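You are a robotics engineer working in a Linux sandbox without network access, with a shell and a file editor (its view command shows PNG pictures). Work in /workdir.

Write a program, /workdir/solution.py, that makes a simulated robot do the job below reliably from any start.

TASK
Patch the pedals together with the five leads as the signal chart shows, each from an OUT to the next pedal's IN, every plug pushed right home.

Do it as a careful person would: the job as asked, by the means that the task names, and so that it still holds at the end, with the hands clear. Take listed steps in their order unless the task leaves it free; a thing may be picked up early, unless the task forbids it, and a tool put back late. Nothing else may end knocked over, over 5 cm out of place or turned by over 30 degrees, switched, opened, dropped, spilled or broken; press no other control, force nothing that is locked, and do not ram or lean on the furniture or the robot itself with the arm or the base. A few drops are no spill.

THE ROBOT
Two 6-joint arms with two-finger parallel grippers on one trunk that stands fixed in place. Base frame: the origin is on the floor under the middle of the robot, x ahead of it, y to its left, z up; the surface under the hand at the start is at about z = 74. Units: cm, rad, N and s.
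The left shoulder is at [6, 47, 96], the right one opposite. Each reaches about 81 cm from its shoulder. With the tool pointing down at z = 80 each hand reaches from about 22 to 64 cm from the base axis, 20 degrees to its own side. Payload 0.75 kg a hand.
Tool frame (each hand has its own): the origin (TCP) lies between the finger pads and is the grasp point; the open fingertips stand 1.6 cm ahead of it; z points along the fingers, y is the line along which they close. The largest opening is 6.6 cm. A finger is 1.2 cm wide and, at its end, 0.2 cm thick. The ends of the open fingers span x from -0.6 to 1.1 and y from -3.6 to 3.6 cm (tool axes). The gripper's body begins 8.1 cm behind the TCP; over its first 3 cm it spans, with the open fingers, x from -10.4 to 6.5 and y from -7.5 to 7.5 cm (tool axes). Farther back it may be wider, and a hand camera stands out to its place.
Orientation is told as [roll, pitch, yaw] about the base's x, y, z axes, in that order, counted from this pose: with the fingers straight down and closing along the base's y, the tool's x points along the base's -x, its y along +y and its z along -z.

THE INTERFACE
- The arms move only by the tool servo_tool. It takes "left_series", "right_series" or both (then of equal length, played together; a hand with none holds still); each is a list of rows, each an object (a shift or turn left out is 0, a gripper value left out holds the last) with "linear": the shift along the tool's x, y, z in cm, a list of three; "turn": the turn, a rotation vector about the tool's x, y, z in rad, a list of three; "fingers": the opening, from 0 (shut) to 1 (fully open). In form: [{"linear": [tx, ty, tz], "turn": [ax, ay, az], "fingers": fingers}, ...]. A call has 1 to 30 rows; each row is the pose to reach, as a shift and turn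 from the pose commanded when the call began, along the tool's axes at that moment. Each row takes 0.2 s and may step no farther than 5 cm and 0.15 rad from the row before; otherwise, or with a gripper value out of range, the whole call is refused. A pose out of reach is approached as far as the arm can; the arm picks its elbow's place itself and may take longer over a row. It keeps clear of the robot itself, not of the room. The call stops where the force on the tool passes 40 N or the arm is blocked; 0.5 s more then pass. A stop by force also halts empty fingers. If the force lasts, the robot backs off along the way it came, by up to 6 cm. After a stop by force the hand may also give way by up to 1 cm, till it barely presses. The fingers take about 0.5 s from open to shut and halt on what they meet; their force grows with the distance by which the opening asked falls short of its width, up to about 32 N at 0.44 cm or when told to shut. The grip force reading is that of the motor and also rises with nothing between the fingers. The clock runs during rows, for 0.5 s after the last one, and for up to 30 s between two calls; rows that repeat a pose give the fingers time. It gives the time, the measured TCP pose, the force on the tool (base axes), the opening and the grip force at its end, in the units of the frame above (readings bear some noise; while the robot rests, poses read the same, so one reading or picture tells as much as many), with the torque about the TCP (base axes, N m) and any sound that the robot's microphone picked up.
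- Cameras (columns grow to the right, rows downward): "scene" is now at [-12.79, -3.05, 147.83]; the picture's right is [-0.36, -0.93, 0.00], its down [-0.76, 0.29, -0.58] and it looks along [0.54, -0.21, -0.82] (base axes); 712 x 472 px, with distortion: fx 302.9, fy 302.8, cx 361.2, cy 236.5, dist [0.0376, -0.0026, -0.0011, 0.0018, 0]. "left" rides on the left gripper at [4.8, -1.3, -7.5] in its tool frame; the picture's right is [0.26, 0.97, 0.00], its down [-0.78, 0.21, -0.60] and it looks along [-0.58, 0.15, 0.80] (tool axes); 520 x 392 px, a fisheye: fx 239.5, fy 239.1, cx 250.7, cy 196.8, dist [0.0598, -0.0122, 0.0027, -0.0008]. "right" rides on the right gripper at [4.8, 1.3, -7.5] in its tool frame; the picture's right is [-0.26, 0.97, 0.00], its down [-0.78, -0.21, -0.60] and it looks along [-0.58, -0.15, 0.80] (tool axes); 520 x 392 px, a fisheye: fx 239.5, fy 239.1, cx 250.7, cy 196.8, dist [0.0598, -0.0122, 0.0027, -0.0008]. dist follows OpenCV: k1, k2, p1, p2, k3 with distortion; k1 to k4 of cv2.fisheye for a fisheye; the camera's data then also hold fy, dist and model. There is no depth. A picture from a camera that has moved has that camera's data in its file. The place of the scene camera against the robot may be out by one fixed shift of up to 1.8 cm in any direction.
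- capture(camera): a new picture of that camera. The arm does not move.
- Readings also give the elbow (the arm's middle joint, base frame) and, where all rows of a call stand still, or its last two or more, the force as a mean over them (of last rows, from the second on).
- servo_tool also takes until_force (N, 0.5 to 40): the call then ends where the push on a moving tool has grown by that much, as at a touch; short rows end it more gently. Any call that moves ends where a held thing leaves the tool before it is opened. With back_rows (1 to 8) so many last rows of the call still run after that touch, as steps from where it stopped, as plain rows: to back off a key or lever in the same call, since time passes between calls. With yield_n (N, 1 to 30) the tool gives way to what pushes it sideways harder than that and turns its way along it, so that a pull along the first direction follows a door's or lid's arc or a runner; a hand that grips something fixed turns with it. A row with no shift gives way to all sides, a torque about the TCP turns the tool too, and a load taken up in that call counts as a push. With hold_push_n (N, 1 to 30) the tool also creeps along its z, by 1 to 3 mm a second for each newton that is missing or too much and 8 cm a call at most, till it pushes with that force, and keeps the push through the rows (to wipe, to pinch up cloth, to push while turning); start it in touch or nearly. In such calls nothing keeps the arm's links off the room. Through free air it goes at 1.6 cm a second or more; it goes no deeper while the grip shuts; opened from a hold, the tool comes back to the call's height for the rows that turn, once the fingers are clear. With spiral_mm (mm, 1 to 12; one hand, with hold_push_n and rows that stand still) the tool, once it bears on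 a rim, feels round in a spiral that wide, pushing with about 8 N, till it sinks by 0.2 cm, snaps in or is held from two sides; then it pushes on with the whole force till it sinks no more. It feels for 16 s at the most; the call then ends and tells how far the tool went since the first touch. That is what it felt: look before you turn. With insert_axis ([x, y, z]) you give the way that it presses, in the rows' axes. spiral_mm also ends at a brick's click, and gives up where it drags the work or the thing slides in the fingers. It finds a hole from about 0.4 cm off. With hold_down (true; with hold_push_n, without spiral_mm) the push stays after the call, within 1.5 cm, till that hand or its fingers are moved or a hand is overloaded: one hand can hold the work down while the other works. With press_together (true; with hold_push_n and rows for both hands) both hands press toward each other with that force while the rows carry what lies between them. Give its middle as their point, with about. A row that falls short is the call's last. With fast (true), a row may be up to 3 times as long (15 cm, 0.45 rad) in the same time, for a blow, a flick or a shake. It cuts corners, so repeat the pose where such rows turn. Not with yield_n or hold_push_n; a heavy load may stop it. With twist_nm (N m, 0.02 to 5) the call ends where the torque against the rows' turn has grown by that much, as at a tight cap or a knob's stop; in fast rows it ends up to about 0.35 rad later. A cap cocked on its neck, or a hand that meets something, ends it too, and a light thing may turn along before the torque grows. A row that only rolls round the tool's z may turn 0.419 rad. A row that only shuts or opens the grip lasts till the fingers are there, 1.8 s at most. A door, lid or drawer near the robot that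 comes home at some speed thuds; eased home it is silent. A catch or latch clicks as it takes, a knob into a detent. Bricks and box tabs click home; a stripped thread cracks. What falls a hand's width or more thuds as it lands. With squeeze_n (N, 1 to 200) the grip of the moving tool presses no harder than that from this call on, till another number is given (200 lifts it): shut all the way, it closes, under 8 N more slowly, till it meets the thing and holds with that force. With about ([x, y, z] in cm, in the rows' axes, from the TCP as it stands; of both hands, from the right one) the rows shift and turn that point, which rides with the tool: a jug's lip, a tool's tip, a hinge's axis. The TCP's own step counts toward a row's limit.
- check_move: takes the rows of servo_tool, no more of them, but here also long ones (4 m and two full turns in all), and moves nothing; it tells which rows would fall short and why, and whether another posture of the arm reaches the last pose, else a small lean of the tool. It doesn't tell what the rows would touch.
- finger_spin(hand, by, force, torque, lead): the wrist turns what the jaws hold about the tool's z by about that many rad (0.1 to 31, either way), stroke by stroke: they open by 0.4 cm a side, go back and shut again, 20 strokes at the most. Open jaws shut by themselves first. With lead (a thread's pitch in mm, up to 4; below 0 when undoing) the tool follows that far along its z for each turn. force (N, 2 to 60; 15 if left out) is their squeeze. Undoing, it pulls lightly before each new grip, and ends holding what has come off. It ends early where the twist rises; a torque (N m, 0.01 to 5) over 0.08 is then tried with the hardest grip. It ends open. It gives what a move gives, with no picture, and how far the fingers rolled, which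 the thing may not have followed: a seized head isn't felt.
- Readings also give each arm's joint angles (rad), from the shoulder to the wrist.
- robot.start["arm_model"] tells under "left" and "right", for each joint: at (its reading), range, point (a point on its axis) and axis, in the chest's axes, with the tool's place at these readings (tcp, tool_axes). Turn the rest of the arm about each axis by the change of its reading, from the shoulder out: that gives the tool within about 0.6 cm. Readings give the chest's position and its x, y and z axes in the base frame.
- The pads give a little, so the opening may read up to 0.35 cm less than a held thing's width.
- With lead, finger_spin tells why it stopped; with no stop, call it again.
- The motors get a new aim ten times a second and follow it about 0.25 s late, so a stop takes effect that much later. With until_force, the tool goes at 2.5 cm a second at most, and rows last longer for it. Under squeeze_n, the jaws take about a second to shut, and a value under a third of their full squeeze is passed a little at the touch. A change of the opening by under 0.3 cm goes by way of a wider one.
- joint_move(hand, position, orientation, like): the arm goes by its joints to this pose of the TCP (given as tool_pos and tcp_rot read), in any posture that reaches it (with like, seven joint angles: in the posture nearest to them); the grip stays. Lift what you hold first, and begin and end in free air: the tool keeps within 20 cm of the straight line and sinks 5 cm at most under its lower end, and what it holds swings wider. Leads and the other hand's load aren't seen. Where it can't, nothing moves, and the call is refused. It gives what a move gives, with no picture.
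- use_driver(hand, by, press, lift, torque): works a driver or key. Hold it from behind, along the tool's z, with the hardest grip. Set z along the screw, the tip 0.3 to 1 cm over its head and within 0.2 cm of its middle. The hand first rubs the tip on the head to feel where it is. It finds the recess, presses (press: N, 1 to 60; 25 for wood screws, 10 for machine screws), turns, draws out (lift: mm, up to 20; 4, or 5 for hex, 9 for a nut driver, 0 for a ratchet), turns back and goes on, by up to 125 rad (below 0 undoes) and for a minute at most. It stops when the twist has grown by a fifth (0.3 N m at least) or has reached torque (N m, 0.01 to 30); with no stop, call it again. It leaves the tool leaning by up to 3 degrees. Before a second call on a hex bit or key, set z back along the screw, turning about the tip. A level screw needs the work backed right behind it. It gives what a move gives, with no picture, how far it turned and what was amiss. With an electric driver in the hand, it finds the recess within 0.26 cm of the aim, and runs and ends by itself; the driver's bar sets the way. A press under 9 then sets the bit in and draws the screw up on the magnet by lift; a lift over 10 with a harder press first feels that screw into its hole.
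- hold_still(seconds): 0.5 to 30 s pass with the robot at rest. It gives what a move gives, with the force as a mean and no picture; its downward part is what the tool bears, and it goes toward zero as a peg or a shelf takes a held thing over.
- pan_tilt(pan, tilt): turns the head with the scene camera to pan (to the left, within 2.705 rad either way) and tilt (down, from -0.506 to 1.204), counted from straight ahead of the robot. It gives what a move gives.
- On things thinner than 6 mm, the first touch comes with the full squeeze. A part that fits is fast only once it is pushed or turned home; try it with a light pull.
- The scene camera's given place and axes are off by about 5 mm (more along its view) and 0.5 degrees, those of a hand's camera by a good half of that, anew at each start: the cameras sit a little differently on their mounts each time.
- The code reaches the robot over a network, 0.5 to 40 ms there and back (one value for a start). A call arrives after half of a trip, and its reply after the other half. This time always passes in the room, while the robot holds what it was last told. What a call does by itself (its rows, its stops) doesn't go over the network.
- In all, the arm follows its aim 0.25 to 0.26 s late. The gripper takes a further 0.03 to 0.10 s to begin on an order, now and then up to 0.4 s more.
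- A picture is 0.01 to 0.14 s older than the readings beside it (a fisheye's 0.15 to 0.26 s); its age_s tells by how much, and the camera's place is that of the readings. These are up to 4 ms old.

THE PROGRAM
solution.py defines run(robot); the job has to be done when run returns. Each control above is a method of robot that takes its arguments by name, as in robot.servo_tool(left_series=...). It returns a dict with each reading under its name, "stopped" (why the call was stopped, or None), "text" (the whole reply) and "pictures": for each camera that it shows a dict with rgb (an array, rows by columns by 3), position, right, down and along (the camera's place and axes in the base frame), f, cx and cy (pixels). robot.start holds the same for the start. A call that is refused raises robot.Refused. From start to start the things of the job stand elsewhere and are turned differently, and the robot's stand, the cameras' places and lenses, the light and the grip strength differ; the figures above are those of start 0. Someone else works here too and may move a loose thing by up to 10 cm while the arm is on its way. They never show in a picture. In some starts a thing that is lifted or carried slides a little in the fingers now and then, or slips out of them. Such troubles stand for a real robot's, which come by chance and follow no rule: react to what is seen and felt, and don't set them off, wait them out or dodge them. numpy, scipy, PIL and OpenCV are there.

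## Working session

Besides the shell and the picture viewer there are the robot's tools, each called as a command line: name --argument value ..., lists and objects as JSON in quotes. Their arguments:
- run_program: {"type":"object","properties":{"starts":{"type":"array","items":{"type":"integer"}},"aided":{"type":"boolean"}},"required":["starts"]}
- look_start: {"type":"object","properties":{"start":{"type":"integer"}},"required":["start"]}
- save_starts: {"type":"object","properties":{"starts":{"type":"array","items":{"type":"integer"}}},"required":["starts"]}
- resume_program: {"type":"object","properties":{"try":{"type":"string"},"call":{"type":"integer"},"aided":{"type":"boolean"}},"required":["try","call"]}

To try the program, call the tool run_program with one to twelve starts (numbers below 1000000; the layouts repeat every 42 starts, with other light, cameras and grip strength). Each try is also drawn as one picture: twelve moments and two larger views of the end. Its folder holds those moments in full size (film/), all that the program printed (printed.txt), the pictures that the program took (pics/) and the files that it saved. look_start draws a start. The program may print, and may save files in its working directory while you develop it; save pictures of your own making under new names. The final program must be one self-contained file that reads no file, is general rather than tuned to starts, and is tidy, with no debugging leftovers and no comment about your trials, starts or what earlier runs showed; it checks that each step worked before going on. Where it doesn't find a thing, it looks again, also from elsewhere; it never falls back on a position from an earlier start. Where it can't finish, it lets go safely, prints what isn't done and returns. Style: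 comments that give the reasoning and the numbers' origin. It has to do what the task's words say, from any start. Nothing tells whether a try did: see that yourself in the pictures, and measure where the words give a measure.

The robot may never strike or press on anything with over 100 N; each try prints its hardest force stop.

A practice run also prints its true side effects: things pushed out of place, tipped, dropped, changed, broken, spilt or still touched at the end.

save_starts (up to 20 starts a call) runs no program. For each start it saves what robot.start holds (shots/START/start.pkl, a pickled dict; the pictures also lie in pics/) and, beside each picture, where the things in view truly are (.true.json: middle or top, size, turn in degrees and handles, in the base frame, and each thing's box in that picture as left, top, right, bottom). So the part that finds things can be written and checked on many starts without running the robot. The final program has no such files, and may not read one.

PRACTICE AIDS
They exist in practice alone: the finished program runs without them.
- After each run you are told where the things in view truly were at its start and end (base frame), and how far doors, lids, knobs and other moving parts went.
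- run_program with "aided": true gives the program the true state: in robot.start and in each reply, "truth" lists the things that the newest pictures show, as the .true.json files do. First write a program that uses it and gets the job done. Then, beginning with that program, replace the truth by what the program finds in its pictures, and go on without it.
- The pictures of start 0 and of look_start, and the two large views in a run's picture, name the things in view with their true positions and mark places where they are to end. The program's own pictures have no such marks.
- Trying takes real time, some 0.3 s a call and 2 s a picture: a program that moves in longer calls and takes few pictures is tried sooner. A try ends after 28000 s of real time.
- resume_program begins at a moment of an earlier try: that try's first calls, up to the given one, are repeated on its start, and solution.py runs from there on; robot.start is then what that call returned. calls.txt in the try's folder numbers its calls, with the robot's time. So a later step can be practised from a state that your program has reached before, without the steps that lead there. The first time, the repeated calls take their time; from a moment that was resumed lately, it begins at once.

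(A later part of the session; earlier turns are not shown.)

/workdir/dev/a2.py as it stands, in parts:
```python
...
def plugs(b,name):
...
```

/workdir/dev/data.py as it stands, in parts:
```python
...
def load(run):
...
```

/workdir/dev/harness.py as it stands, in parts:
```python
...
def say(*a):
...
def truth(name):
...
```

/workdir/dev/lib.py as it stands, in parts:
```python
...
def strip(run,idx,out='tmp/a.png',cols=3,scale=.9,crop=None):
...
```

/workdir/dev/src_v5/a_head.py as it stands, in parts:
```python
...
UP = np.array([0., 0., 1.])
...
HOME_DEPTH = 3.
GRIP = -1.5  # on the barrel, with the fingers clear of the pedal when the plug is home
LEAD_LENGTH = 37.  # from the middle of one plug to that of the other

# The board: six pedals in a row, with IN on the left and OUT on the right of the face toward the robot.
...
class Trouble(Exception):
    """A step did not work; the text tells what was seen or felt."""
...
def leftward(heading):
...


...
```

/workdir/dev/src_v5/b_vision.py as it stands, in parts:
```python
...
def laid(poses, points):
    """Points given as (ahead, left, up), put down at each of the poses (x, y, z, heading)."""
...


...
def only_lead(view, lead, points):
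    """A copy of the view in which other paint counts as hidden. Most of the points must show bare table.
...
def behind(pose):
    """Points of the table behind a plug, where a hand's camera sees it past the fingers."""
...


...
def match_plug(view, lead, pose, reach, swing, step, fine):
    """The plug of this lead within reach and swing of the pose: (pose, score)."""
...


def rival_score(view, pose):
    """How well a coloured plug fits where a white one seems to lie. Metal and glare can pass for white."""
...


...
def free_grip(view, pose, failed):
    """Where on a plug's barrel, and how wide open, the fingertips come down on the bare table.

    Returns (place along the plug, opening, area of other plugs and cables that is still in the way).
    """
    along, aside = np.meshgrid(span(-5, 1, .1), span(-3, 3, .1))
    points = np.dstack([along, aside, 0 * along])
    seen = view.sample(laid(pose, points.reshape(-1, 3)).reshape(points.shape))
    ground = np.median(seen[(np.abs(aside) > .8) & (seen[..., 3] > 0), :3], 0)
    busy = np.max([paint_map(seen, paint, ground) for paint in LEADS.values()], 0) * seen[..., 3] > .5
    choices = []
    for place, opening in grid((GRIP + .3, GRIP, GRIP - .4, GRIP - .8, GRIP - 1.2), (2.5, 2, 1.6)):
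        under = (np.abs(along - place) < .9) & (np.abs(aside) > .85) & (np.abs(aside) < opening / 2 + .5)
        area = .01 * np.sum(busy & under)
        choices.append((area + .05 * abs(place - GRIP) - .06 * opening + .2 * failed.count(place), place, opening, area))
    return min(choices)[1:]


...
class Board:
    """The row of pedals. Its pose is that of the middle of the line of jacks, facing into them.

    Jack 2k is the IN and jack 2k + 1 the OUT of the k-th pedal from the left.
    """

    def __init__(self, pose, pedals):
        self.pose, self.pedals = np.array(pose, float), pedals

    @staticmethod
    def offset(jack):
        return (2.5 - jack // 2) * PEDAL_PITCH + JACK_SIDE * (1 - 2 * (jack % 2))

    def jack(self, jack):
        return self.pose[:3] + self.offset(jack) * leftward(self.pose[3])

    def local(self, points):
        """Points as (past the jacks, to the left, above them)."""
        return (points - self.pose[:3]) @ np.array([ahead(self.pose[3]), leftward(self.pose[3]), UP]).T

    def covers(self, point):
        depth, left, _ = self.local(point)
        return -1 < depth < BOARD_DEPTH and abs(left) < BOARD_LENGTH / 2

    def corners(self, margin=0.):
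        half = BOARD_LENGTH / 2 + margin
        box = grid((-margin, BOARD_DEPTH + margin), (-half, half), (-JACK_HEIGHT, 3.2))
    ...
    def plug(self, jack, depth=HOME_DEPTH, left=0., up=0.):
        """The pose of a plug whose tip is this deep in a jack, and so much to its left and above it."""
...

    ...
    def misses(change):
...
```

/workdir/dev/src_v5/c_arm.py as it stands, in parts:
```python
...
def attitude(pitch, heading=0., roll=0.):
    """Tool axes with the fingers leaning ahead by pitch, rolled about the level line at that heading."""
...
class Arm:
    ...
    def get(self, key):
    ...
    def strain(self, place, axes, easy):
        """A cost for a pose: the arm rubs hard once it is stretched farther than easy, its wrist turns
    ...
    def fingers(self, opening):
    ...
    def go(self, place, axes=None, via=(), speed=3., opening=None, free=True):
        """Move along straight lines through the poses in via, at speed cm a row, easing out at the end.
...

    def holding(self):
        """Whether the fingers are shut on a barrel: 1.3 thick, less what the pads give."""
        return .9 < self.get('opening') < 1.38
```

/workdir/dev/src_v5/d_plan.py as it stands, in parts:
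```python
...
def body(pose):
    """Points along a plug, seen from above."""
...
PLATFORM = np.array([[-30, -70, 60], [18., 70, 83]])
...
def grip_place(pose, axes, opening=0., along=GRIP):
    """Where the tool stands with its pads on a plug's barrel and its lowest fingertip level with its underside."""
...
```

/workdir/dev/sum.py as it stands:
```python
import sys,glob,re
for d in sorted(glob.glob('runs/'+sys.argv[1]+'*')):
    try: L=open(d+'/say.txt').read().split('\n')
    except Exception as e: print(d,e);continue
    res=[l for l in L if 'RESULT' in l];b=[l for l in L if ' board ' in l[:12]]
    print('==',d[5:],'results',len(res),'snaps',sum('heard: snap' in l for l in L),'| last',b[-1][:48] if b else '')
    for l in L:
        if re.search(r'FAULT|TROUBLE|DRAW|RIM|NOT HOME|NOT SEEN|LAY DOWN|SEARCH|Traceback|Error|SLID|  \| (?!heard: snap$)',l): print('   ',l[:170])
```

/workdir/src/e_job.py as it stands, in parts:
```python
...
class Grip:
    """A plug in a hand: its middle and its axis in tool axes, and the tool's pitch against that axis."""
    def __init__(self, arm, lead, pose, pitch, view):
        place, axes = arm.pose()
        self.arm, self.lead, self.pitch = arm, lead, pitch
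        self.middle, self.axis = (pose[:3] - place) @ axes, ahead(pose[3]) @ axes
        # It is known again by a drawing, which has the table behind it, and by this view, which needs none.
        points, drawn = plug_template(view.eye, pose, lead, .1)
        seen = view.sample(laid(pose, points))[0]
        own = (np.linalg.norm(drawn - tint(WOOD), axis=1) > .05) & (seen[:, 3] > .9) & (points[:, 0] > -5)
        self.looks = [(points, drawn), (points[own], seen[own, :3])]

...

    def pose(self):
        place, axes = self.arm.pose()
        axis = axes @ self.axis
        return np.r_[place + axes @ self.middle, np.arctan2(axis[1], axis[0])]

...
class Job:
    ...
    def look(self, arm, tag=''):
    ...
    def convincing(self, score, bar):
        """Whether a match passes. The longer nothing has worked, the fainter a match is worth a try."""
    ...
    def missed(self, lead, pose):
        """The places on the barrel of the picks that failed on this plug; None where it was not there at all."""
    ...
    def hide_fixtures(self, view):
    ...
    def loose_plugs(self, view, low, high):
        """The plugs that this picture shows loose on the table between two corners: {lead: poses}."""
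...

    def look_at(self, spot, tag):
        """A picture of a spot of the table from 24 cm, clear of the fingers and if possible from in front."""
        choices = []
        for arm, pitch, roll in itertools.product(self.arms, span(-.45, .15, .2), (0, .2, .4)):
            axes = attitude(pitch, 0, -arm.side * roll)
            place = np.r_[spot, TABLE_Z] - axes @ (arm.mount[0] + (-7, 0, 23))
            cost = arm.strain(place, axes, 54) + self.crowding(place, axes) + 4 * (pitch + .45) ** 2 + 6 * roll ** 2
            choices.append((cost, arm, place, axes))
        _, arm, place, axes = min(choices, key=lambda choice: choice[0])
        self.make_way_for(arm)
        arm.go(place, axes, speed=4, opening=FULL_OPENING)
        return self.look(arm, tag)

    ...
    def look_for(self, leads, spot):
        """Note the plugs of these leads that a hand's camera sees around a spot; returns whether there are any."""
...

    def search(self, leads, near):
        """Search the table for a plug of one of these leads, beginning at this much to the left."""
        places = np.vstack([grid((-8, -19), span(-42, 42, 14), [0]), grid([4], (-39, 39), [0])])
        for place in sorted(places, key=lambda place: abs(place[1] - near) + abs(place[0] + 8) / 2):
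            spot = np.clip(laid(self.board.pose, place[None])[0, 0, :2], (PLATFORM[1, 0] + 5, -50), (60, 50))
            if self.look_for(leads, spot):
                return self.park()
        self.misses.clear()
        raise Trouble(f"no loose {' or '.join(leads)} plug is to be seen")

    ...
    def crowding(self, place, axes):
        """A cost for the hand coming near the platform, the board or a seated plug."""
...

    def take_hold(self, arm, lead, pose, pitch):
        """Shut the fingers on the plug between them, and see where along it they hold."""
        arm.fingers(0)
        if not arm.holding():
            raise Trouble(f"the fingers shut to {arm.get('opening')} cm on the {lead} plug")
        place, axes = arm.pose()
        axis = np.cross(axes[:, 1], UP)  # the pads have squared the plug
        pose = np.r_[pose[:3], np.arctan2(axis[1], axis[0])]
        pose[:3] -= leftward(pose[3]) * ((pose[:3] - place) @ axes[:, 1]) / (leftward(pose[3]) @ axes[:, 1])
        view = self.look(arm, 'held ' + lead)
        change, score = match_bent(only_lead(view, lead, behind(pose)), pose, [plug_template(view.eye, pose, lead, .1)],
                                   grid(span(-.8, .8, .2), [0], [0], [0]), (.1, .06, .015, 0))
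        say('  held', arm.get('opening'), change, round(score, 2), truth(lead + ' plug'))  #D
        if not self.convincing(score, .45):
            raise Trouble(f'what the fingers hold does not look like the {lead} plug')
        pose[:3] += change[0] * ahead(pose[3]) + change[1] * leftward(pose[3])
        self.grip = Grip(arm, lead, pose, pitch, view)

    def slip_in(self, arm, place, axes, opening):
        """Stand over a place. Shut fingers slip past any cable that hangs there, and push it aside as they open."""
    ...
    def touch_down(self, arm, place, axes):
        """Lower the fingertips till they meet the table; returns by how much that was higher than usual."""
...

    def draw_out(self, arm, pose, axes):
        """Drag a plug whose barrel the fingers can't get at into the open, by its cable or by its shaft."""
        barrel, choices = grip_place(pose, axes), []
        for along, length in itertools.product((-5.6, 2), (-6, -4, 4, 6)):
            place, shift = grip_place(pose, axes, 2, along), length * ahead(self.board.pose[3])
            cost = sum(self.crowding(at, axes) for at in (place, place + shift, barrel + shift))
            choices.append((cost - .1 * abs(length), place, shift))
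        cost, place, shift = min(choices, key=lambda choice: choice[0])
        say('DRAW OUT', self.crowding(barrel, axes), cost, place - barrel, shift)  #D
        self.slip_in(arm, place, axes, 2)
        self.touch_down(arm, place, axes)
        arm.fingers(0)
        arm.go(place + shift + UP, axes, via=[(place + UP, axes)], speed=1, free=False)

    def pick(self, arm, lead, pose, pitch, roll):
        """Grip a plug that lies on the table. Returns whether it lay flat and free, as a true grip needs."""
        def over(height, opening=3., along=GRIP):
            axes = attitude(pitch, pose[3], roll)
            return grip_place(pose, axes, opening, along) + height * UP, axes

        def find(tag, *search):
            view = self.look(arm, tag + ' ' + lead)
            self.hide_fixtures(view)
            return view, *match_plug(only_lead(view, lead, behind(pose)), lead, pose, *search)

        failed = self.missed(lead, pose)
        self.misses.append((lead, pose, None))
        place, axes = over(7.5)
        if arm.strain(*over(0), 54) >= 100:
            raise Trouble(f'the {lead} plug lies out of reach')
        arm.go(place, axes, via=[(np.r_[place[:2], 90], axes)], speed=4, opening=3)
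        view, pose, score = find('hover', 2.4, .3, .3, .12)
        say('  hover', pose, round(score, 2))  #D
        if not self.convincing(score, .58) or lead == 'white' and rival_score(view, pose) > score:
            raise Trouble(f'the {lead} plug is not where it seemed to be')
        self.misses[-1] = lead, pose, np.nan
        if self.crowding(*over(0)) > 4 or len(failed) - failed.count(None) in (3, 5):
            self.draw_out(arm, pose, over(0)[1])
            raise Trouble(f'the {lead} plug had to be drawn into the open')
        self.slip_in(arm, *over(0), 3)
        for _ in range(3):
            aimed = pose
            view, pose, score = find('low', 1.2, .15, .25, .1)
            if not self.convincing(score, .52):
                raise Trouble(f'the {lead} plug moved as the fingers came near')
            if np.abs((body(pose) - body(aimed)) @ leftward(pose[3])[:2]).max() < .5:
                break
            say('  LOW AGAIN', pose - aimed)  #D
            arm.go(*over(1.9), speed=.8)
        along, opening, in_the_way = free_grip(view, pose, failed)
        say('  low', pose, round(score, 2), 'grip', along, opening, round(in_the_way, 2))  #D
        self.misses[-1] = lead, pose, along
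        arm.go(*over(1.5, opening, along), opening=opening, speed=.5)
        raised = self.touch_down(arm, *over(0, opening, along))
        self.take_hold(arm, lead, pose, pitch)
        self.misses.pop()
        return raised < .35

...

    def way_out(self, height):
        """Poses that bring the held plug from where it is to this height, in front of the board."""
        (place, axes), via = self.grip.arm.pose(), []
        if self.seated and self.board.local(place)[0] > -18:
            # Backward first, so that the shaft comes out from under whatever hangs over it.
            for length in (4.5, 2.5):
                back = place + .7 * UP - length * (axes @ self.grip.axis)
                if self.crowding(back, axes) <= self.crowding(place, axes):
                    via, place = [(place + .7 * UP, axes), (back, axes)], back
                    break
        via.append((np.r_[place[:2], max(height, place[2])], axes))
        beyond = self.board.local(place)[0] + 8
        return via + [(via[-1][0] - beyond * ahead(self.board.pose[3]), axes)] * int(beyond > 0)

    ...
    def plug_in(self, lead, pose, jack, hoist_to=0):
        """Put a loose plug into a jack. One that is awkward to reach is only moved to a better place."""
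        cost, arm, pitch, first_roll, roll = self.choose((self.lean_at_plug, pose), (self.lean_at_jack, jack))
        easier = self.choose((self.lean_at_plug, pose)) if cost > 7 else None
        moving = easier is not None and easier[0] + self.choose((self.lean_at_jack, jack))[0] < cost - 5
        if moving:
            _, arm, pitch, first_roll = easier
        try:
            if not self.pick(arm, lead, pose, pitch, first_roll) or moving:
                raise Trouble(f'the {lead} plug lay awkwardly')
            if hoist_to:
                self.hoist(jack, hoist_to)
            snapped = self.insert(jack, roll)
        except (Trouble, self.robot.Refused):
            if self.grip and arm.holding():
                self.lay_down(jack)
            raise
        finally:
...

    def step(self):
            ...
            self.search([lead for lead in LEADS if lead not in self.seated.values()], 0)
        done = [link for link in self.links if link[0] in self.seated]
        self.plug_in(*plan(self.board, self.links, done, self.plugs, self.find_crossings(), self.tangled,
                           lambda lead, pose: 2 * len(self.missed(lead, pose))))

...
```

View /workdir/tmp/a.png

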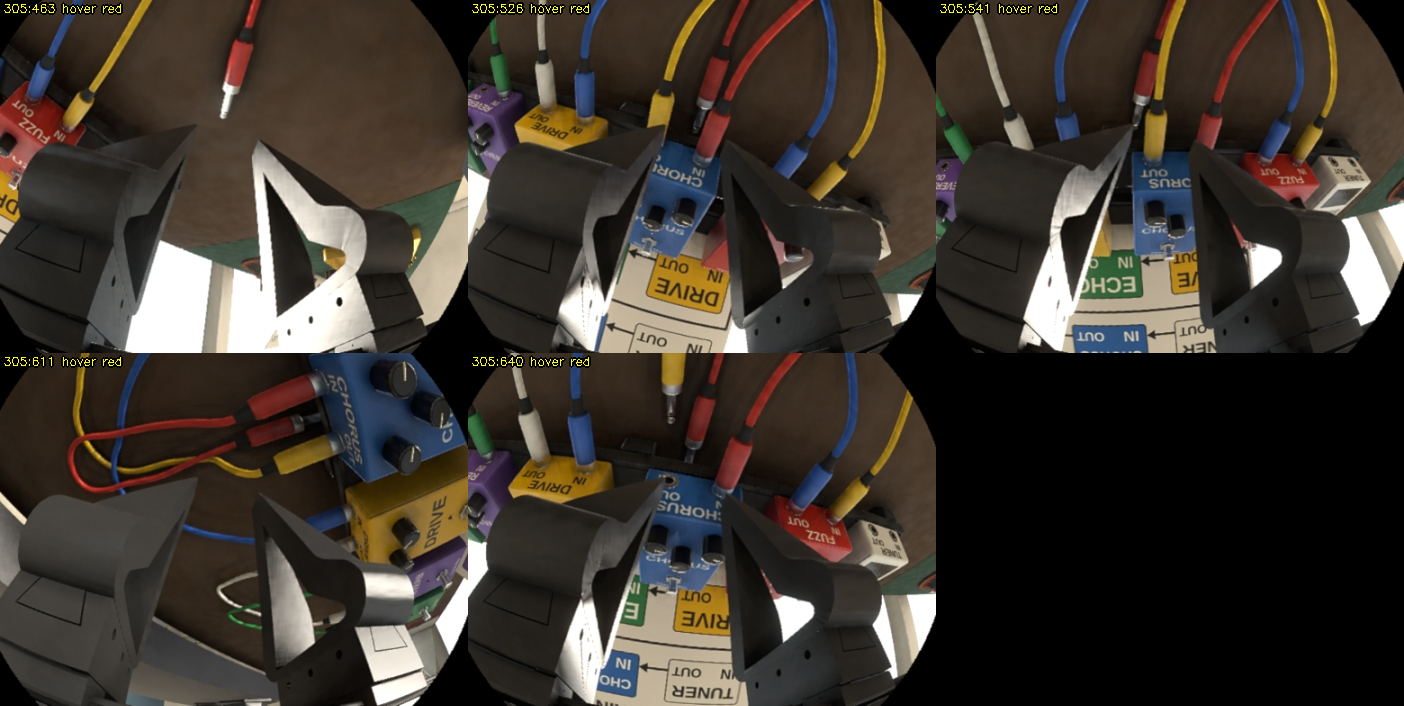

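```bash
cd /workdir && python3 - <<'E'
import pickle
L=pickle.load(open('runs/026_start305/log.pkl','rb'))
for k in list(range(526,540))+list(range(541,556))+list(range(611,623)):
    o=L[k][2]
    print(k,L[k][0],o.get('left_opening'),o.get('left_tool_pos'),[(x['centre'],x.get('yaw',0)+90) for x in o.get('truth') or [] if x['name']=='red plug' and x['centre'][2]<78.4])
E
```

```text
526 capture None None [([43.0, 23.4, 74.6], -2.0)]
527 servo_tool 0.02 [41.85, 23.99, 83.5] [([43.0, 23.4, 74.6], -2.0)]
528 servo_tool 0.02 [37.79, 23.78, 77.7] [([43.8, 23.6, 74.6], -1.0)]
529 servo_tool 1.96 [37.73, 23.71, 77.66] [([44.0, 23.5, 74.6], -1.0)]
530 servo_tool 1.96 [37.91, 23.61, 77.06] [([44.1, 23.3, 74.7], -1.0)]
531 servo_tool 1.97 [37.76, 23.64, 76.72] [([44.1, 23.3, 74.7], -1.0)]
532 servo_tool 1.97 [37.81, 23.62, 76.52] [([44.1, 23.3, 74.7], -1.0)]
533 servo_tool 1.96 [37.82, 23.66, 76.15] [([44.7, 23.0, 74.7], -3.0)]
534 servo_tool 1.97 [37.83, 23.63, 76.16] [([44.7, 23.0, 74.7], -3.0)]
535 servo_tool 0.29 [37.81, 23.57, 76.18] [([44.7, 23.1, 74.6], -2.0)]
536 servo_tool 0.29 [31.65, 24.34, 76.41] [([38.5, 23.9, 74.7], -2.0)]
537 servo_tool 2.46 [31.55, 24.36, 76.42] [([42.1, 20.3, 74.6], -13.0)]
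538 servo_tool 2.47 [34.17, 42.08, 99.38] [([42.4, 20.3, 74.6], -13.0)]
539 capture None None [([42.4, 20.3, 74.6], -13.0)]
541 capture None None [([42.4, 20.3, 74.6], -13.0)]
542 servo_tool 0.01 [40.9, 20.72, 83.3] [([42.4, 20.3, 74.6], -13.0)]
543 servo_tool 0.01 [37.13, 21.26, 77.49] [([43.2, 20.5, 74.6], -18.0)]
544 servo_tool 2.0 [37.1, 21.3, 77.4] [([43.6, 21.6, 74.6], -19.0)]
545 servo_tool 2.0 [37.12, 21.24, 76.84] [([43.8, 21.6, 74.6], -16.0)]
546 servo_tool 2.0 [37.16, 21.2, 76.56] [([43.8, 21.5, 74.6], -15.0)]
547 servo_tool 2.0 [37.2, 21.33, 76.39] [([43.8, 21.5, 74.6], -16.0)]
548 servo_tool 2.02 [37.19, 21.24, 76.16] [([43.9, 21.5, 74.6], -14.0)]
549 servo_tool 1.97 [37.28, 21.14, 76.03] [([44.0, 21.5, 74.6], -14.0)]
550 servo_tool 1.99 [37.37, 21.09, 76.06] [([44.1, 21.5, 74.6], -13.0)]
551 servo_tool 0.02 [37.45, 21.09, 76.1] [([44.2, 21.4, 74.7], -8.0)]
552 servo_tool 0.02 [30.87, 21.93, 76.22] [([44.0, 21.6, 74.7], -11.0)]
553 servo_tool 2.51 [30.83, 21.86, 76.22] [([44.0, 21.6, 74.7], -11.0)]
554 servo_tool 2.51 [34.08, 42.1, 99.73] [([43.9, 21.6, 74.7], -11.0)]
555 capture None None [([43.9, 21.6, 74.7], -11.0)]
611 capture None None [([43.9, 21.6, 74.7], -11.0)]
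612 servo_tool 0.0 [38.42, 22.16, 83.0] [([43.9, 21.6, 74.7], -11.0)]
613 servo_tool 0.0 [38.0, 20.65, 77.49] [([44.6, 21.6, 74.7], -10.0)]
614 servo_tool 1.98 [37.88, 20.68, 77.21] [([44.5, 22.2, 74.7], -12.0)]
615 servo_tool 2.0 [38.09, 20.61, 76.42] [([44.5, 22.2, 74.7], -12.0)]
616 servo_tool 2.0 [38.05, 20.67, 76.03] [([44.5, 22.2, 74.7], -9.0)]
617 servo_tool 2.0 [38.04, 20.69, 75.83] [([44.6, 22.2, 74.6], -8.0)]
618 servo_tool 2.05 [38.05, 20.68, 75.82] [([44.6, 22.2, 74.6], -8.0)]
619 servo_tool 1.99 [38.05, 20.68, 75.83] [([44.6, 22.2, 74.6], -8.0)]
620 servo_tool 0.0 [38.07, 20.69, 75.84] [([44.7, 22.1, 74.6], -3.0)]
621 servo_tool 0.0 [32.08, 21.13, 76.17] [([44.5, 22.1, 74.6], -6.0)]
622 servo_tool 2.5 [32.04, 21.13, 76.18] [([44.5, 22.1, 74.6], -5.0)]
```

```bash
cd /workdir && grep -i -B3 -A1 "slip" runs/015_start109/say.txt | cut -c1-160 | head; cat > dev/t_one.py <<'E'
import glob,re,collections,sys
c=collections.Counter()
for run in sorted(sum((glob.glob(f'runs/{r}_*') for r in sys.argv[1:]),[])):
    seen=collections.Counter();done=set();sc=None
    for l in open(run+'/say.txt'):
        w=l.split()
        if len(w)<2: continue
        if w[1]=='board': seen=collections.Counter();sc=w[0]
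        if w[1]=='seen' and w[0]==sc: seen[w[2]]+=1
        if w[1]=='RESULT': done.add(w[2])
        if w[1]=='plan':
            few={k:seen[k] for k in 'red yellow blue white green'.split() if k not in done and seen[k]<2}
            c[bool(few),w[3] in few]+=1
            if few: print(run[5:],l.strip()[:50],few)
print(c)
E
python3 dev/t_one.py 022 024 025 026; awk '$1>=322 && $1<=350' runs/026_start302/say.txt | sed 's/ rot .* F / F /' | cut -c1-130 | grep -v " to \["
```

```text
96   held touch 0.96 1.12 0.96 [0.12 0.06 0.   0.   0.  ] 0.66 nod (array([ 0.12,  0.06,  0.  ,  0.  , -0.02]), 0.6685561537742615) [(47.7, 13.5, 78.6, 2.0, 91)
97      | stopped in row 3 (left hand): the held thing left the tool; the commanded pose is now the measured one
97 left to [38.8  0.2 85.3] err [ 4.64  6.67 -6.24] rot [ 19.5  -1.1 -11.3] dq [-113.  120.  -28.  -48.   97. -363.] way [ 1  1 -1 -1 -1  1] c [ 1. -3. -6. -6. 
98 TROUBLE the red plug slipped out of the fingers
99 left to [ 33.  44. 100.] err [ 0.51 -0.06 -0.54] rot [-0.3 -0.5  0.3] dq [ -3.  15.   4.   5. -28.   1.] way [-1 -1 -1  1  1 -1] c [  7. -12.  -6. -12.  14. 
022_start134 28 plan 1.7 blue 0 3  snag [0, 0, 0, 0] {'red': 0}
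022_start134 129 plan 1.3 white 0 7  snag [0, 0, 0] {'red': 0}
022_start134 217 plan 1.1 yellow 0 4  snag [0, 0] {'red': 0}
022_start134 300 plan 0.4 green 0 8  snag [0] {'red': 0}
022_start134 409 plan 4.1 red 1 2  snag [0] {'red': 0}
022_start162 439 plan 0.8 red 0 4  snag [0] {'red': 1}
022_start162 507 plan 0.5 red 0 4  snag [0] {'red': 1}
022_start162 574 plan 16.2 red 0 4  snag [0] {'red': 1}
022_start162 580 plan 21.5 red 0 4  snag [0] {'red': 1}
022_start162 590 plan 7.1 red 0 4  snag [0] {'red': 1}
022_start162 606 plan 7.3 red 0 4  snag [0] {'red': 1}
022_start162 621 plan 9.9 red 0 1  snag [0] {'red': 1}
022_start162 636 plan 9.7 red 0 1  snag [0] {'red': 1}
022_start178 28 plan 3.5 yellow 0 5  snag [0, 0, 0, 0, 0] {'red': 1}
022_start178 113 plan 3.4 blue 1 3  snag [0, 0, 0, 0] {'red': 1}
022_start178 223 plan 2.6 red 0 4  snag [0, 0, 0] {'red': 1}
022_start185 329 plan 3.1 blue 0 5 HOIST snag [0, 0] {'blue': 1}
022_start185 349 plan 1.9 blue 0 5 HOIST snag [0, 0] {'blue': 1}
022_start185 416 plan 2.5 blue 0 5 HOIST snag [0, 0] {'blue': 1}
022_start67 132 plan 1.3 blue 0 3 HOIST snag [0, 0, 0] {'yellow': 0}
022_start67 229 plan 0.7 green 0 8  snag [0] {'yellow': 0, 'white': 0}
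022_start67 318 plan 5.3 yellow 0 10 HOIST snag [0] {'yellow': 0, 'white': 0}
022_start67 333 plan 1.1 white 0 10 HOIST snag [0] {'yellow': 0, 'white': 0}
022_start67 361 plan 3.0 white 0 10 HOIST snag [0] {'yellow': 0}
022_start67 481 plan 8.1 yellow 0 2 HOIST snag [0] {'yellow': 1}
022_start67 493 plan 10.1 yellow 0 2 HOIST snag [0] {'yellow': 1}
022_start67 505 plan 4.6 yellow 0 2 HOIST snag [0] {'yellow': 1}
022_start67 517 plan 6.5 yellow 0 2 HOIST snag [0] {'yellow': 1}
022_start67 529 plan 8.5 yellow 0 2 HOIST snag [0] {'yellow': 1}
022_start67 548 plan 10.5 yellow 0 2 HOIST snag [0] {'yellow': 1}
022_start67 560 plan 12.5 yellow 0 2 HOIST snag [0] {'yellow': 1}
022_start67 572 plan 14.5 yellow 0 2 HOIST snag [0] {'yellow': 1}
022_start67 584 plan 16.5 yellow 0 2 HOIST snag [0] {'yellow': 1}
022_start67 596 plan 18.4 yellow 0 2 HOIST snag [0] {'yellow': 1}
022_start67 608 plan 20.5 yellow 0 2 HOIST snag [0] {'yellow': 1}
024_start134 28 plan 1.7 blue 0 6  snag [0, 0, 0, 0] {'red': 0}
024_start134 116 plan 1.6 yellow 0 4  snag [0, 0, 0] {'red': 0}
024_start134 198 plan 0.7 white 0 7  snag [0, 0] {'red': 0}
024_start134 291 plan 0.6 green 1 8  snag [0] {'red': 0}
024_start134 439 plan 21.1 red 0 2  snag [0] {'red': 1}
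024_start134 470 plan 4.1 red 0 2  snag [0] {'red': 0}
024_start210 125 plan 5.5 blue 0 3  snag [0, 0, 0, 0] {'red': 1}
024_start210 214 plan 5.3 green 0 8  snag [0, 0, 0] {'red': 1}
024_start210 300 plan 5.0 red 0 2 HOIST snag [0, 0] {'red': 1}
024_start67 132 plan 4.3 yellow 0 2 HOIST snag [0, 0, 0, 0] {'yellow': 1}
025_start280 31 plan 22.4 blue 1 3  snag [0, 0, 0, 0, 0] {'yellow': 1}
025_start280 138 plan 5.2 green 1 8 HOIST snag [0, 0, 0, 0] {'yellow': 1}
025_start280 231 plan 4.9 white 1 10 HOIST snag [0, 0, 0] {'yellow': 1}
025_start280 323 plan 1.6 yellow 0 5  snag [0, 0] {'yellow': 1}
026_start302 28 plan 2.0 blue 1 6  snag [0, 0, 0, 0] {'red': 0}
026_start302 141 plan 2.2 white 0 7  snag [0, 0, 0] {'red': 0}
026_start302 146 plan 2.2 white 0 7  snag [0, 0, 0] {'red': 0}
026_start302 255 plan 2.1 green 1 8  snag [0, 0] {'red': 0}
026_start302 382 plan 1.4 yellow 0 4  snag [0] {'red': 0}
026_start302 488 plan 4.1 red 1 2  snag [0] {'red': 0}
026_start305 461 plan 0.8 red 0 4  snag [0] {'red': 1}
Counter({(False, False): 211, (True, True): 33, (True, False): 23})
322 TROUBLE the green plug slipped out of the fingers
324 board 0.95 [-0.02  0.    0.    0.  ] [(60.1, 4.3, 78.5, 2.0, 0)]
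324   seen yellow [45.97 20.26 74.65 -0.43] 0.93
324   seen yellow [48.15 25.46 74.65 -0.38] 0.91
324   seen green [ 51.87 -18.1   74.65  -0.49] 0.67
324 choose [(8.4, 'right', array([11.,  9.,  0.]))]
324 choose [(8.4, 'right', array([11.,  9.]))]
324 choose [(0.0, 'right', array([18.,  0.]))]
326   hover [ 51.75 -18.08  74.65  -0.5 ] 0.77
326 DRAW OUT 6.765248414630401 -0.6000000000000001 [-3.63  1.98  0.15] [-6.   -0.21 -0.  ]
334   touch 0.02 usual -0.08
337 TROUBLE the green plug had to be drawn into the open
339 board 0.95 [-0.02  0.    0.    0.  ] [(60.1, 4.3, 78.5, 2.0, 0)]
339   seen yellow [45.97 20.26 74.65 -0.43] 0.93
339   seen yellow [48.15 25.46 74.65 -0.38] 0.91
339   seen green [ 46.01 -19.34  74.65  -0.84] 0.8
339 choose [(0.0, 'right', array([18.,  0.,  0.]))]
341   hover [ 45.86 -19.37  74.65  -0.87] 0.84
345   low [ 45.91 -19.39  74.65  -0.87] 0.84 grip -1.5 2.5 0.0
```

```bash
cd /workdir && python3 - <<'E'
import glob,pickle,numpy as np
# how much does the opening read below its value at the grip while a plug is held?
out=[]
for run in sorted(glob.glob('runs/02[45]_*')):
    L=pickle.load(open(run+'/log.pkl','rb'))
    for side in('left','right'):
        w=None
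        for i,(n,k,o) in enumerate(L):
            if n!='servo_tool' or side+'_series' not in k: continue
            f=k[side+'_series'][0].get('fingers')
            v=o[side+'_opening']
            if f==0: w=v if v>.9 else None
            elif f is not None: w=None
            elif w: out.append((v-w,w,run[5:],i))
d=np.array([o[0] for o in out]);print(len(d),np.percentile(d,[0,.1,1,50,99,99.9,100]),np.percentile([o[1] for o in out],[0,1,50,99,100]))
print(sorted(out)[:6])
E
```

```text
5556 [-1.23 -0.1  -0.08  0.    0.02  0.03  0.04] [1.05 1.13 1.18 1.26 1.26]
[(-1.23, 1.23, '024_start231', 272), (-0.10000000000000009, 1.23, '024_start134', 103), (-0.10000000000000009, 1.23, '024_start134', 104), (-0.10000000000000009, 1.23, '024_start134', 105), (-0.10000000000000009, 1.23, '024_start134', 106), (-0.10000000000000009, 1.23, '024_start134', 107)]
```

```bash
cd /workdir && awk '$1>=255 && $1<=276' runs/024_start231/say.txt | sed 's/ rot .* F / F /' | cut -c1-190; grep -l "left the tool" runs/*/say.txt runs/*/calls.txt 2>/dev/null
```

```text
255 left to [38.7 15.6 83.3] err [-0.01 -0.22  0.46] F [ 1. -3.  6.] 
256   hover [39.22 17.27 74.65  1.13] 0.8
258 left to [38.6 16.  77.5] err [-0.08  0.03  0.04] F [-1.  1.  8.] 
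260   LOW AGAIN [0.4  0.07 0.   0.06]
261 left to [39.1 16.  77.7] err [-0.17  0.11 -0.05] F [-9. 11.  4.] 
262   low [39.6  17.34 74.65  1.19] 0.75 grip -1.5 2.5 0.0
263 left to [39.1 16.  77.3] err [ 0.03 -0.09  0.13] F [-3.  2.  5.] 
264 left to [39.1 16.  76.8] err [ 0.12 -0.05  0.12] F [-2.  4.  6.] 
265 left to [39.1 16.  76.5] err [0.08 0.05 0.12] F [-5.  6.  4.] 
266 left to [39.1 16.  76.2] err [0.04 0.08 0.13] F [-8. 10.  8.] 
267 left to [39.1 16.  75.9] err [0.07 0.07 0.42] F [ 2. -5. 15.] 
268 left to [39.1 16.  75.6] err [0.08 0.06 0.72] F [-11.  14.  17.] 
269   touch 0.48 usual 0.23
271   held 1.23 [0.05 0.07 0.   0.  ] 0.73 [(37.5, 17.9, 74.7, 69.0, 90), (49.8, 2.3, 78.6, 3.0, 90)]
272      | stopped in row 11 (left hand): the held thing left the tool; the commanded pose is now the measured one
273 TROUBLE the left arm was stopped: stopped in row 11 (left hand): the held thing left the tool; the commanded pose is now the measured one
274 left to [ 33.  44. 100.] err [ 0.01 -0.47  0.04] F [ 9. -2. -1.] 
275 board 0.94 [ 0.03  0.    0.   -0.  ] [(56.6, -3.8, 78.5, 3.0, 0)]
275   seen white [ 40.41 -23.63  74.65   0.26] 0.98
275   seen green [ 33.42 -29.85  74.65   0.25] 0.98
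275   seen white [ 38.93 -18.58  74.65   0.27] 0.97
275   seen green [ 34.92 -34.85  74.65   0.26] 0.97
275   seen red [37.81 14.14 74.65  1.23] 0.74
275 choose [(0.0, 'left', array([18.,  0., -0.]))]
276 left to [37.3 12.8 83.3] err [ 0.49  0.28 -0.44] F [ 2. -4.  5.] 
runs/015_start109/say.txt
runs/018_start48/say.txt
runs/022_start175/say.txt
runs/022_start179/say.txt
runs/022_start201/say.txt
runs/024_start231/say.txt
```

```bash
cd /workdir && for r in 018_start48 022_start175 022_start179 022_start201; do echo == $r; grep -B4 "| stopped.*left the tool" runs/$r/say.txt | grep -v " to \[" | sed 's/ rot .* F / F /' | cut -c1-150; done
```

```text
== 018_start48
47   touch 0.17 usual 0.40
49   held 1.13 [ 0.1  -0.07  0.   -0.    0.  ] 0.79 nod -0.02 [(34.3, -8.5, 74.6, -28.0, 89), (31.8, -13.3, 74.7, -29.0, 90)]
50 REP start g 34.3 -8.5 74.6 h-28 t89 | g 31.8 -13.3 74.7 h-29 t90 | w 36.8 5.1 74.6 h26 t90 | w 39.1 0.4 74.6 h26 t90 |
51      | heard: thud | stopped in row 11 (right hand): the held thing left the tool; the commanded pose is now the measured one
== 022_start175
52   touch 0.24 usual 0.40
54   held 1.15 [ 0.1   0.07 -0.    0.  ] 0.65 [(31.4, 0.0, 74.7, -26.0, 90), (28.4, -4.3, 74.7, -28.0, 87)]
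55      | stopped in row 11 (left hand): the held thing left the tool; the commanded pose is now the measured one
== 022_start179
106   touch 0.38 usual 0.40
108   held 1.17 [-0.05  0.   -0.03  0.  ] 0.71 [(44.5, 11.7, 78.6, -2.0, 90), (21.5, -2.2, 74.7, -79.0, 90)]
109      | heard: thud | stopped in row 19 (right hand): the held thing left the tool; the commanded pose is now the measured one
== 022_start201
416   touch 0.39 usual 0.24
418   held 1.17 [ 0.22  0.09 -0.03  0.  ] 0.67 [(29.4, 8.3, 76.1, -32.0, 101), (29.5, 4.7, 74.7, -26.0, 88)]
419      | stopped in row 8 (left hand): the held thing left the tool; the commanded pose is now the measured one
--
434   touch 0.57 usual 0.24
436   held 1.19 [ 0.12  0.09 -0.    0.  ] 0.63 [(29.6, 8.1, 76.0, -30.0, 100), (29.6, 5.0, 74.7, -21.0, 84)]
437      | stopped in row 10 (left hand): the held thing left the tool; the commanded pose is now the measured one
--
452   touch 0.34 usual 0.24
454   held 1.16 [0.   0.07 0.   0.  ] 0.71 [(29.4, 8.1, 76.1, -30.0, 101), (29.3, 4.4, 74.7, -24.0, 90)]
455      | stopped in row 8 (left hand): the held thing left the tool; the commanded pose is now the measured one
```

```bash
cd /workdir && python3 - <<'E'
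def edit(p,*pairs):
    s=open(p).read()
    for a,b in pairs:
        assert s.count(a)==1,(p,a,s.count(a))
        s=s.replace(a,b)
    open(p,'w').write(s)
edit('src/a_head.py',("""GRIP = -1.5  # on the barrel, with the fingers clear of the pedal when the plug is home
""","""GRIP = -1.5  # on the barrel, with the fingers clear of the pedal when the plug is home
CABLE, SHAFT = -5.6, 2.  # where else it can be taken up: just behind its rubber boot, and amid its shaft
"""))
edit('src/b_vision.py',('''    """Where on a plug's barrel, and how wide open, the fingertips come down on the bare table.

    Returns (place along the plug, opening, area of other plugs and cables that is still in the way).
    """
''','''    """Where along a plug's barrel, and how wide open, the fingertips come down on the least of other leads."""
'''),("""        choices.append((area + .05 * abs(place - GRIP) - .06 * opening + .2 * failed.count(place), place, opening, area))
""","""        choices.append((area + .05 * abs(place - GRIP) - .06 * opening + .2 * failed.count(place), place, opening))
"""))
edit('src/c_arm.py',('''
    def holding(self):
        """Whether the fingers are shut on a barrel: 1.3 thick, less what the pads give."""
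        return .9 < self.get('opening') < 1.38
''',''))
s=open('src/e_job.py').read()
a=s.index("    def draw_out(");b=s.index("    def way_out(")
s=s[:a]+'''    def pick(self, arm, lead, pose, pitch, roll):
        """Grip a plug that lies on the table. Returns whether the grip is true enough to plug it in with."""
        def over(height, along, opening=3.):
            axes = attitude(pitch, pose[3], roll)
            return grip_place(pose, axes, opening, along) + height * UP, axes

        def find(tag, *search):
            view = self.look(arm, tag + ' ' + lead)
            self.hide_fixtures(view)
            return view, *match_plug(only_lead(view, lead, behind(pose)), lead, pose, *search)

        failed = self.missed(lead, pose)
        self.misses.append((lead, pose, None))
        place, axes = over(7.5, GRIP)
        if arm.strain(*over(0, GRIP), 54) >= 100:
            raise Trouble(f'the {lead} plug lies out of reach')
        arm.go(place, axes, via=[(np.r_[place[:2], 90], axes)], speed=4, opening=3)
        view, pose, score = find('hover', 2.4, .3, .3, .12)
        say('  hover', pose, round(score, 2))  #D
        if not self.convincing(score, .58) or lead == 'white' and rival_score(view, pose) > score:
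            raise Trouble(f'the {lead} plug is not where it seemed to be')
        self.misses[-1] = lead, pose, np.nan
        # If the fingers can't get at the barrel, or keep failing there, another part serves to move the plug.
        handle = GRIP
        if self.crowding(*over(0, GRIP)) > 4 or len(failed) - failed.count(None) in (3, 5):
            handle = min((CABLE, SHAFT), key=lambda along: self.crowding(*over(0, along)))
            say('DRAW OUT', handle, self.crowding(*over(0, GRIP)), self.crowding(*over(0, handle)))  #D
        self.slip_in(arm, *over(0, handle), 3)
        for _ in range(3):
            aimed = pose
            view, pose, score = find('low', 1.2 if handle == GRIP else 2.4, .15, .25, .1)
            if not self.convincing(score, .52):
                raise Trouble(f'the {lead} plug moved as the fingers came near')
            if np.abs((body(pose) - body(aimed)) @ leftward(pose[3])[:2]).max() < .5:
                break
            say('  LOW AGAIN', pose - aimed)  #D
            arm.go(*over(1.9, handle), speed=.8)
        along, opening = free_grip(view, pose, failed) if handle == GRIP else (handle, 2.5)
        say('  low', pose, round(score, 2), 'grip', along, opening)  #D
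        self.misses[-1] = lead, pose, along
        arm.go(*over(1.5, along, opening), opening=opening, speed=.5)
        raised = self.touch_down(arm, *over(0, along, opening))
        if handle == GRIP:
            self.take_hold(arm, lead, pose, pitch)
        else:
            self.shut_on(arm, lead, .22, .7)  # the cable is 0.46 thick and the shaft 0.64, less what the pads give
            self.grip = Grip(arm, lead, pose, pitch, view)
        self.misses.pop()
        return handle == GRIP and raised < .35

    def carry(self, *move, **options):
        self.grip.arm.go(*move, **options)
        if not self.grip.holds():
            raise Trouble(f'the {self.grip.lead} plug slipped out of the fingers')

'''+s[b:]
open('src/e_job.py','w').write(s)
edit('src/e_job.py',
("""        self.arm, self.lead, self.pitch = arm, lead, pitch
""","""        self.arm, self.lead, self.pitch, self.width = arm, lead, pitch, arm.get('opening')
"""),
("""    def pose(self):
        place, axes = self.arm.pose()
        axis =""","""    def holds(self):
        \"\"\"Whether it is still there. Under load the pads give by up to 0.1 more.\"\"\"
        return self.arm.get('opening') > self.width - .18

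    def pose(self):
        place, axes = self.arm.pose()
        axis ="""),
('''    def take_hold(self, arm, lead, pose, pitch):
        """Shut the fingers on the plug between them, and see where along it they hold."""
        arm.fingers(0)
        if not arm.holding():
            raise Trouble(f"the fingers shut to {arm.get('opening')} cm on the {lead} plug")
''','''    @staticmethod
    def shut_on(arm, lead, least, most):
        arm.fingers(0)
        if not least < arm.get('opening') < most:
            raise Trouble(f"the fingers shut to {arm.get('opening')} cm on the {lead} plug")

    def take_hold(self, arm, lead, pose, pitch):
        """Shut the fingers on the barrel between them, and see where along it they hold."""
        self.shut_on(arm, lead, .9, 1.38)  # it is 1.3 thick, less what the pads give
'''),
("            if not arm.holding():\n                break","            if not grip.holds():\n                break"),
("if self.grip and arm.holding():","if self.grip and self.grip.holds():"),
('''    def search(self, leads, near):''','''    def find_partner(self, lead):
        """Look to both sides of the only plug that shows of a lead: where its other lies decides its jack."""
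        known, = self.plugs[lead]
        for side in (1, -1):
            spot = self.in_sight(known[:3] + 8 * side * leftward(self.board.pose[3]))
            for pose in self.loose_plugs(self.look_at(spot, 'partner'), spot - 12, spot + 12).get(lead, ()):
                if np.linalg.norm(body(pose)[1] - body(known)[1]) > 1.3:
                    say('PARTNER', lead, known, pose, truth(lead + ' plug'))  #D
                    return self.plugs[lead].append(pose)
        say('PARTNER', lead, known, 'NONE', truth(lead + ' plug'))  #D

    def search(self, leads, near):'''),
("""            spot = np.clip(laid(self.board.pose, place[None])[0, 0, :2], (PLATFORM[1, 0] + 5, -50), (60, 50))
            if self.look_for(leads, spot):
""","""            if self.look_for(leads, self.in_sight(laid(self.board.pose, place[None])[0, 0])):
"""),
("""    def look_at(self, spot, tag):""","""    @staticmethod
    def in_sight(place):
        \"\"\"The nearest spot of the table that a hand can bring its camera over.\"\"\"
        return np.clip(place[:2], (PLATFORM[1, 0] + 5, -50), (60, 50))

    def look_at(self, spot, tag):"""),
("""        done = [link for link in self.links if link[0] in self.seated]
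""","""        for lead, poses in self.plugs.items():
            if len(poses) == 1:
                self.find_partner(lead)
        done = [link for link in self.links if link[0] in self.seated]
"""))
E
grep -n "holding" src/*.py
cat > dev/faults.py <<'E'

# fault injection, for practice only
_rng=[];_carry=Job.carry;_plug_in=Job.plug_in;_state={}
def _faulty_plug_in(self,lead,pose,jack,hoist_to=0):
    if not _rng:
        _rng.append(np.random.default_rng(int(abs(self.robot.start['left_tool_pos'][0]*1e4+self.robot.start['right_tool_pos'][1]*1e2+self.robot.start['left_tool_pos'][1]*1e6))))
        p=_rng[0].permutation([4,5,6,7,8,9]).tolist()
        _state['todo']={p[0]:'drop4',p[1]:'drop4',p[2]:'drop',int(_rng[0].integers(0,4)):'cable'}
    r=_rng[0];kind=_state['todo'].pop(len(self.seated),None)
    _state.update(kind=kind,at=int(r.choice([0,1,1,2])),n=0)
    if kind=='drop4': _state.update(kind='drop',at=5 if 0 else 4)
    if kind=='cable':
        self.misses+=[(lead,pose,np.nan)]*3;say('FAULT cable')
        try: return _plug_in(self,lead,pose,jack,hoist_to)
        finally: self.misses=[m for m in self.misses if m[1] is not pose]
    return _plug_in(self,lead,pose,jack,hoist_to)
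def _faulty_carry(self,*move,**options):
    r=_rng[0];arm=self.grip.arm
    if _state['kind']=='drop' and _state['n']==_state['at']:
        _state['kind']=None
        if _state['at']==0 and options.get('via'):
            via=options['via'];arm.go(*via[-1],via=via[:-1],speed=2);options['via']=[]
        say('FAULT drop at',_state['at'],self.grip.pose())
        arm.fingers(2.5);arm.fingers(0)
    _state['n']+=1
    return _carry(self,*move,**options)
Job.plug_in=_faulty_plug_in;Job.carry=_faulty_carry
E
sed -i 's/FAULT|TROUBLE|DRAW/FAULT|PARTNER|TROUBLE|DRAW/' dev/sum.py && sh dev/build.sh dev/faults.py
```

```text
(no output)
```

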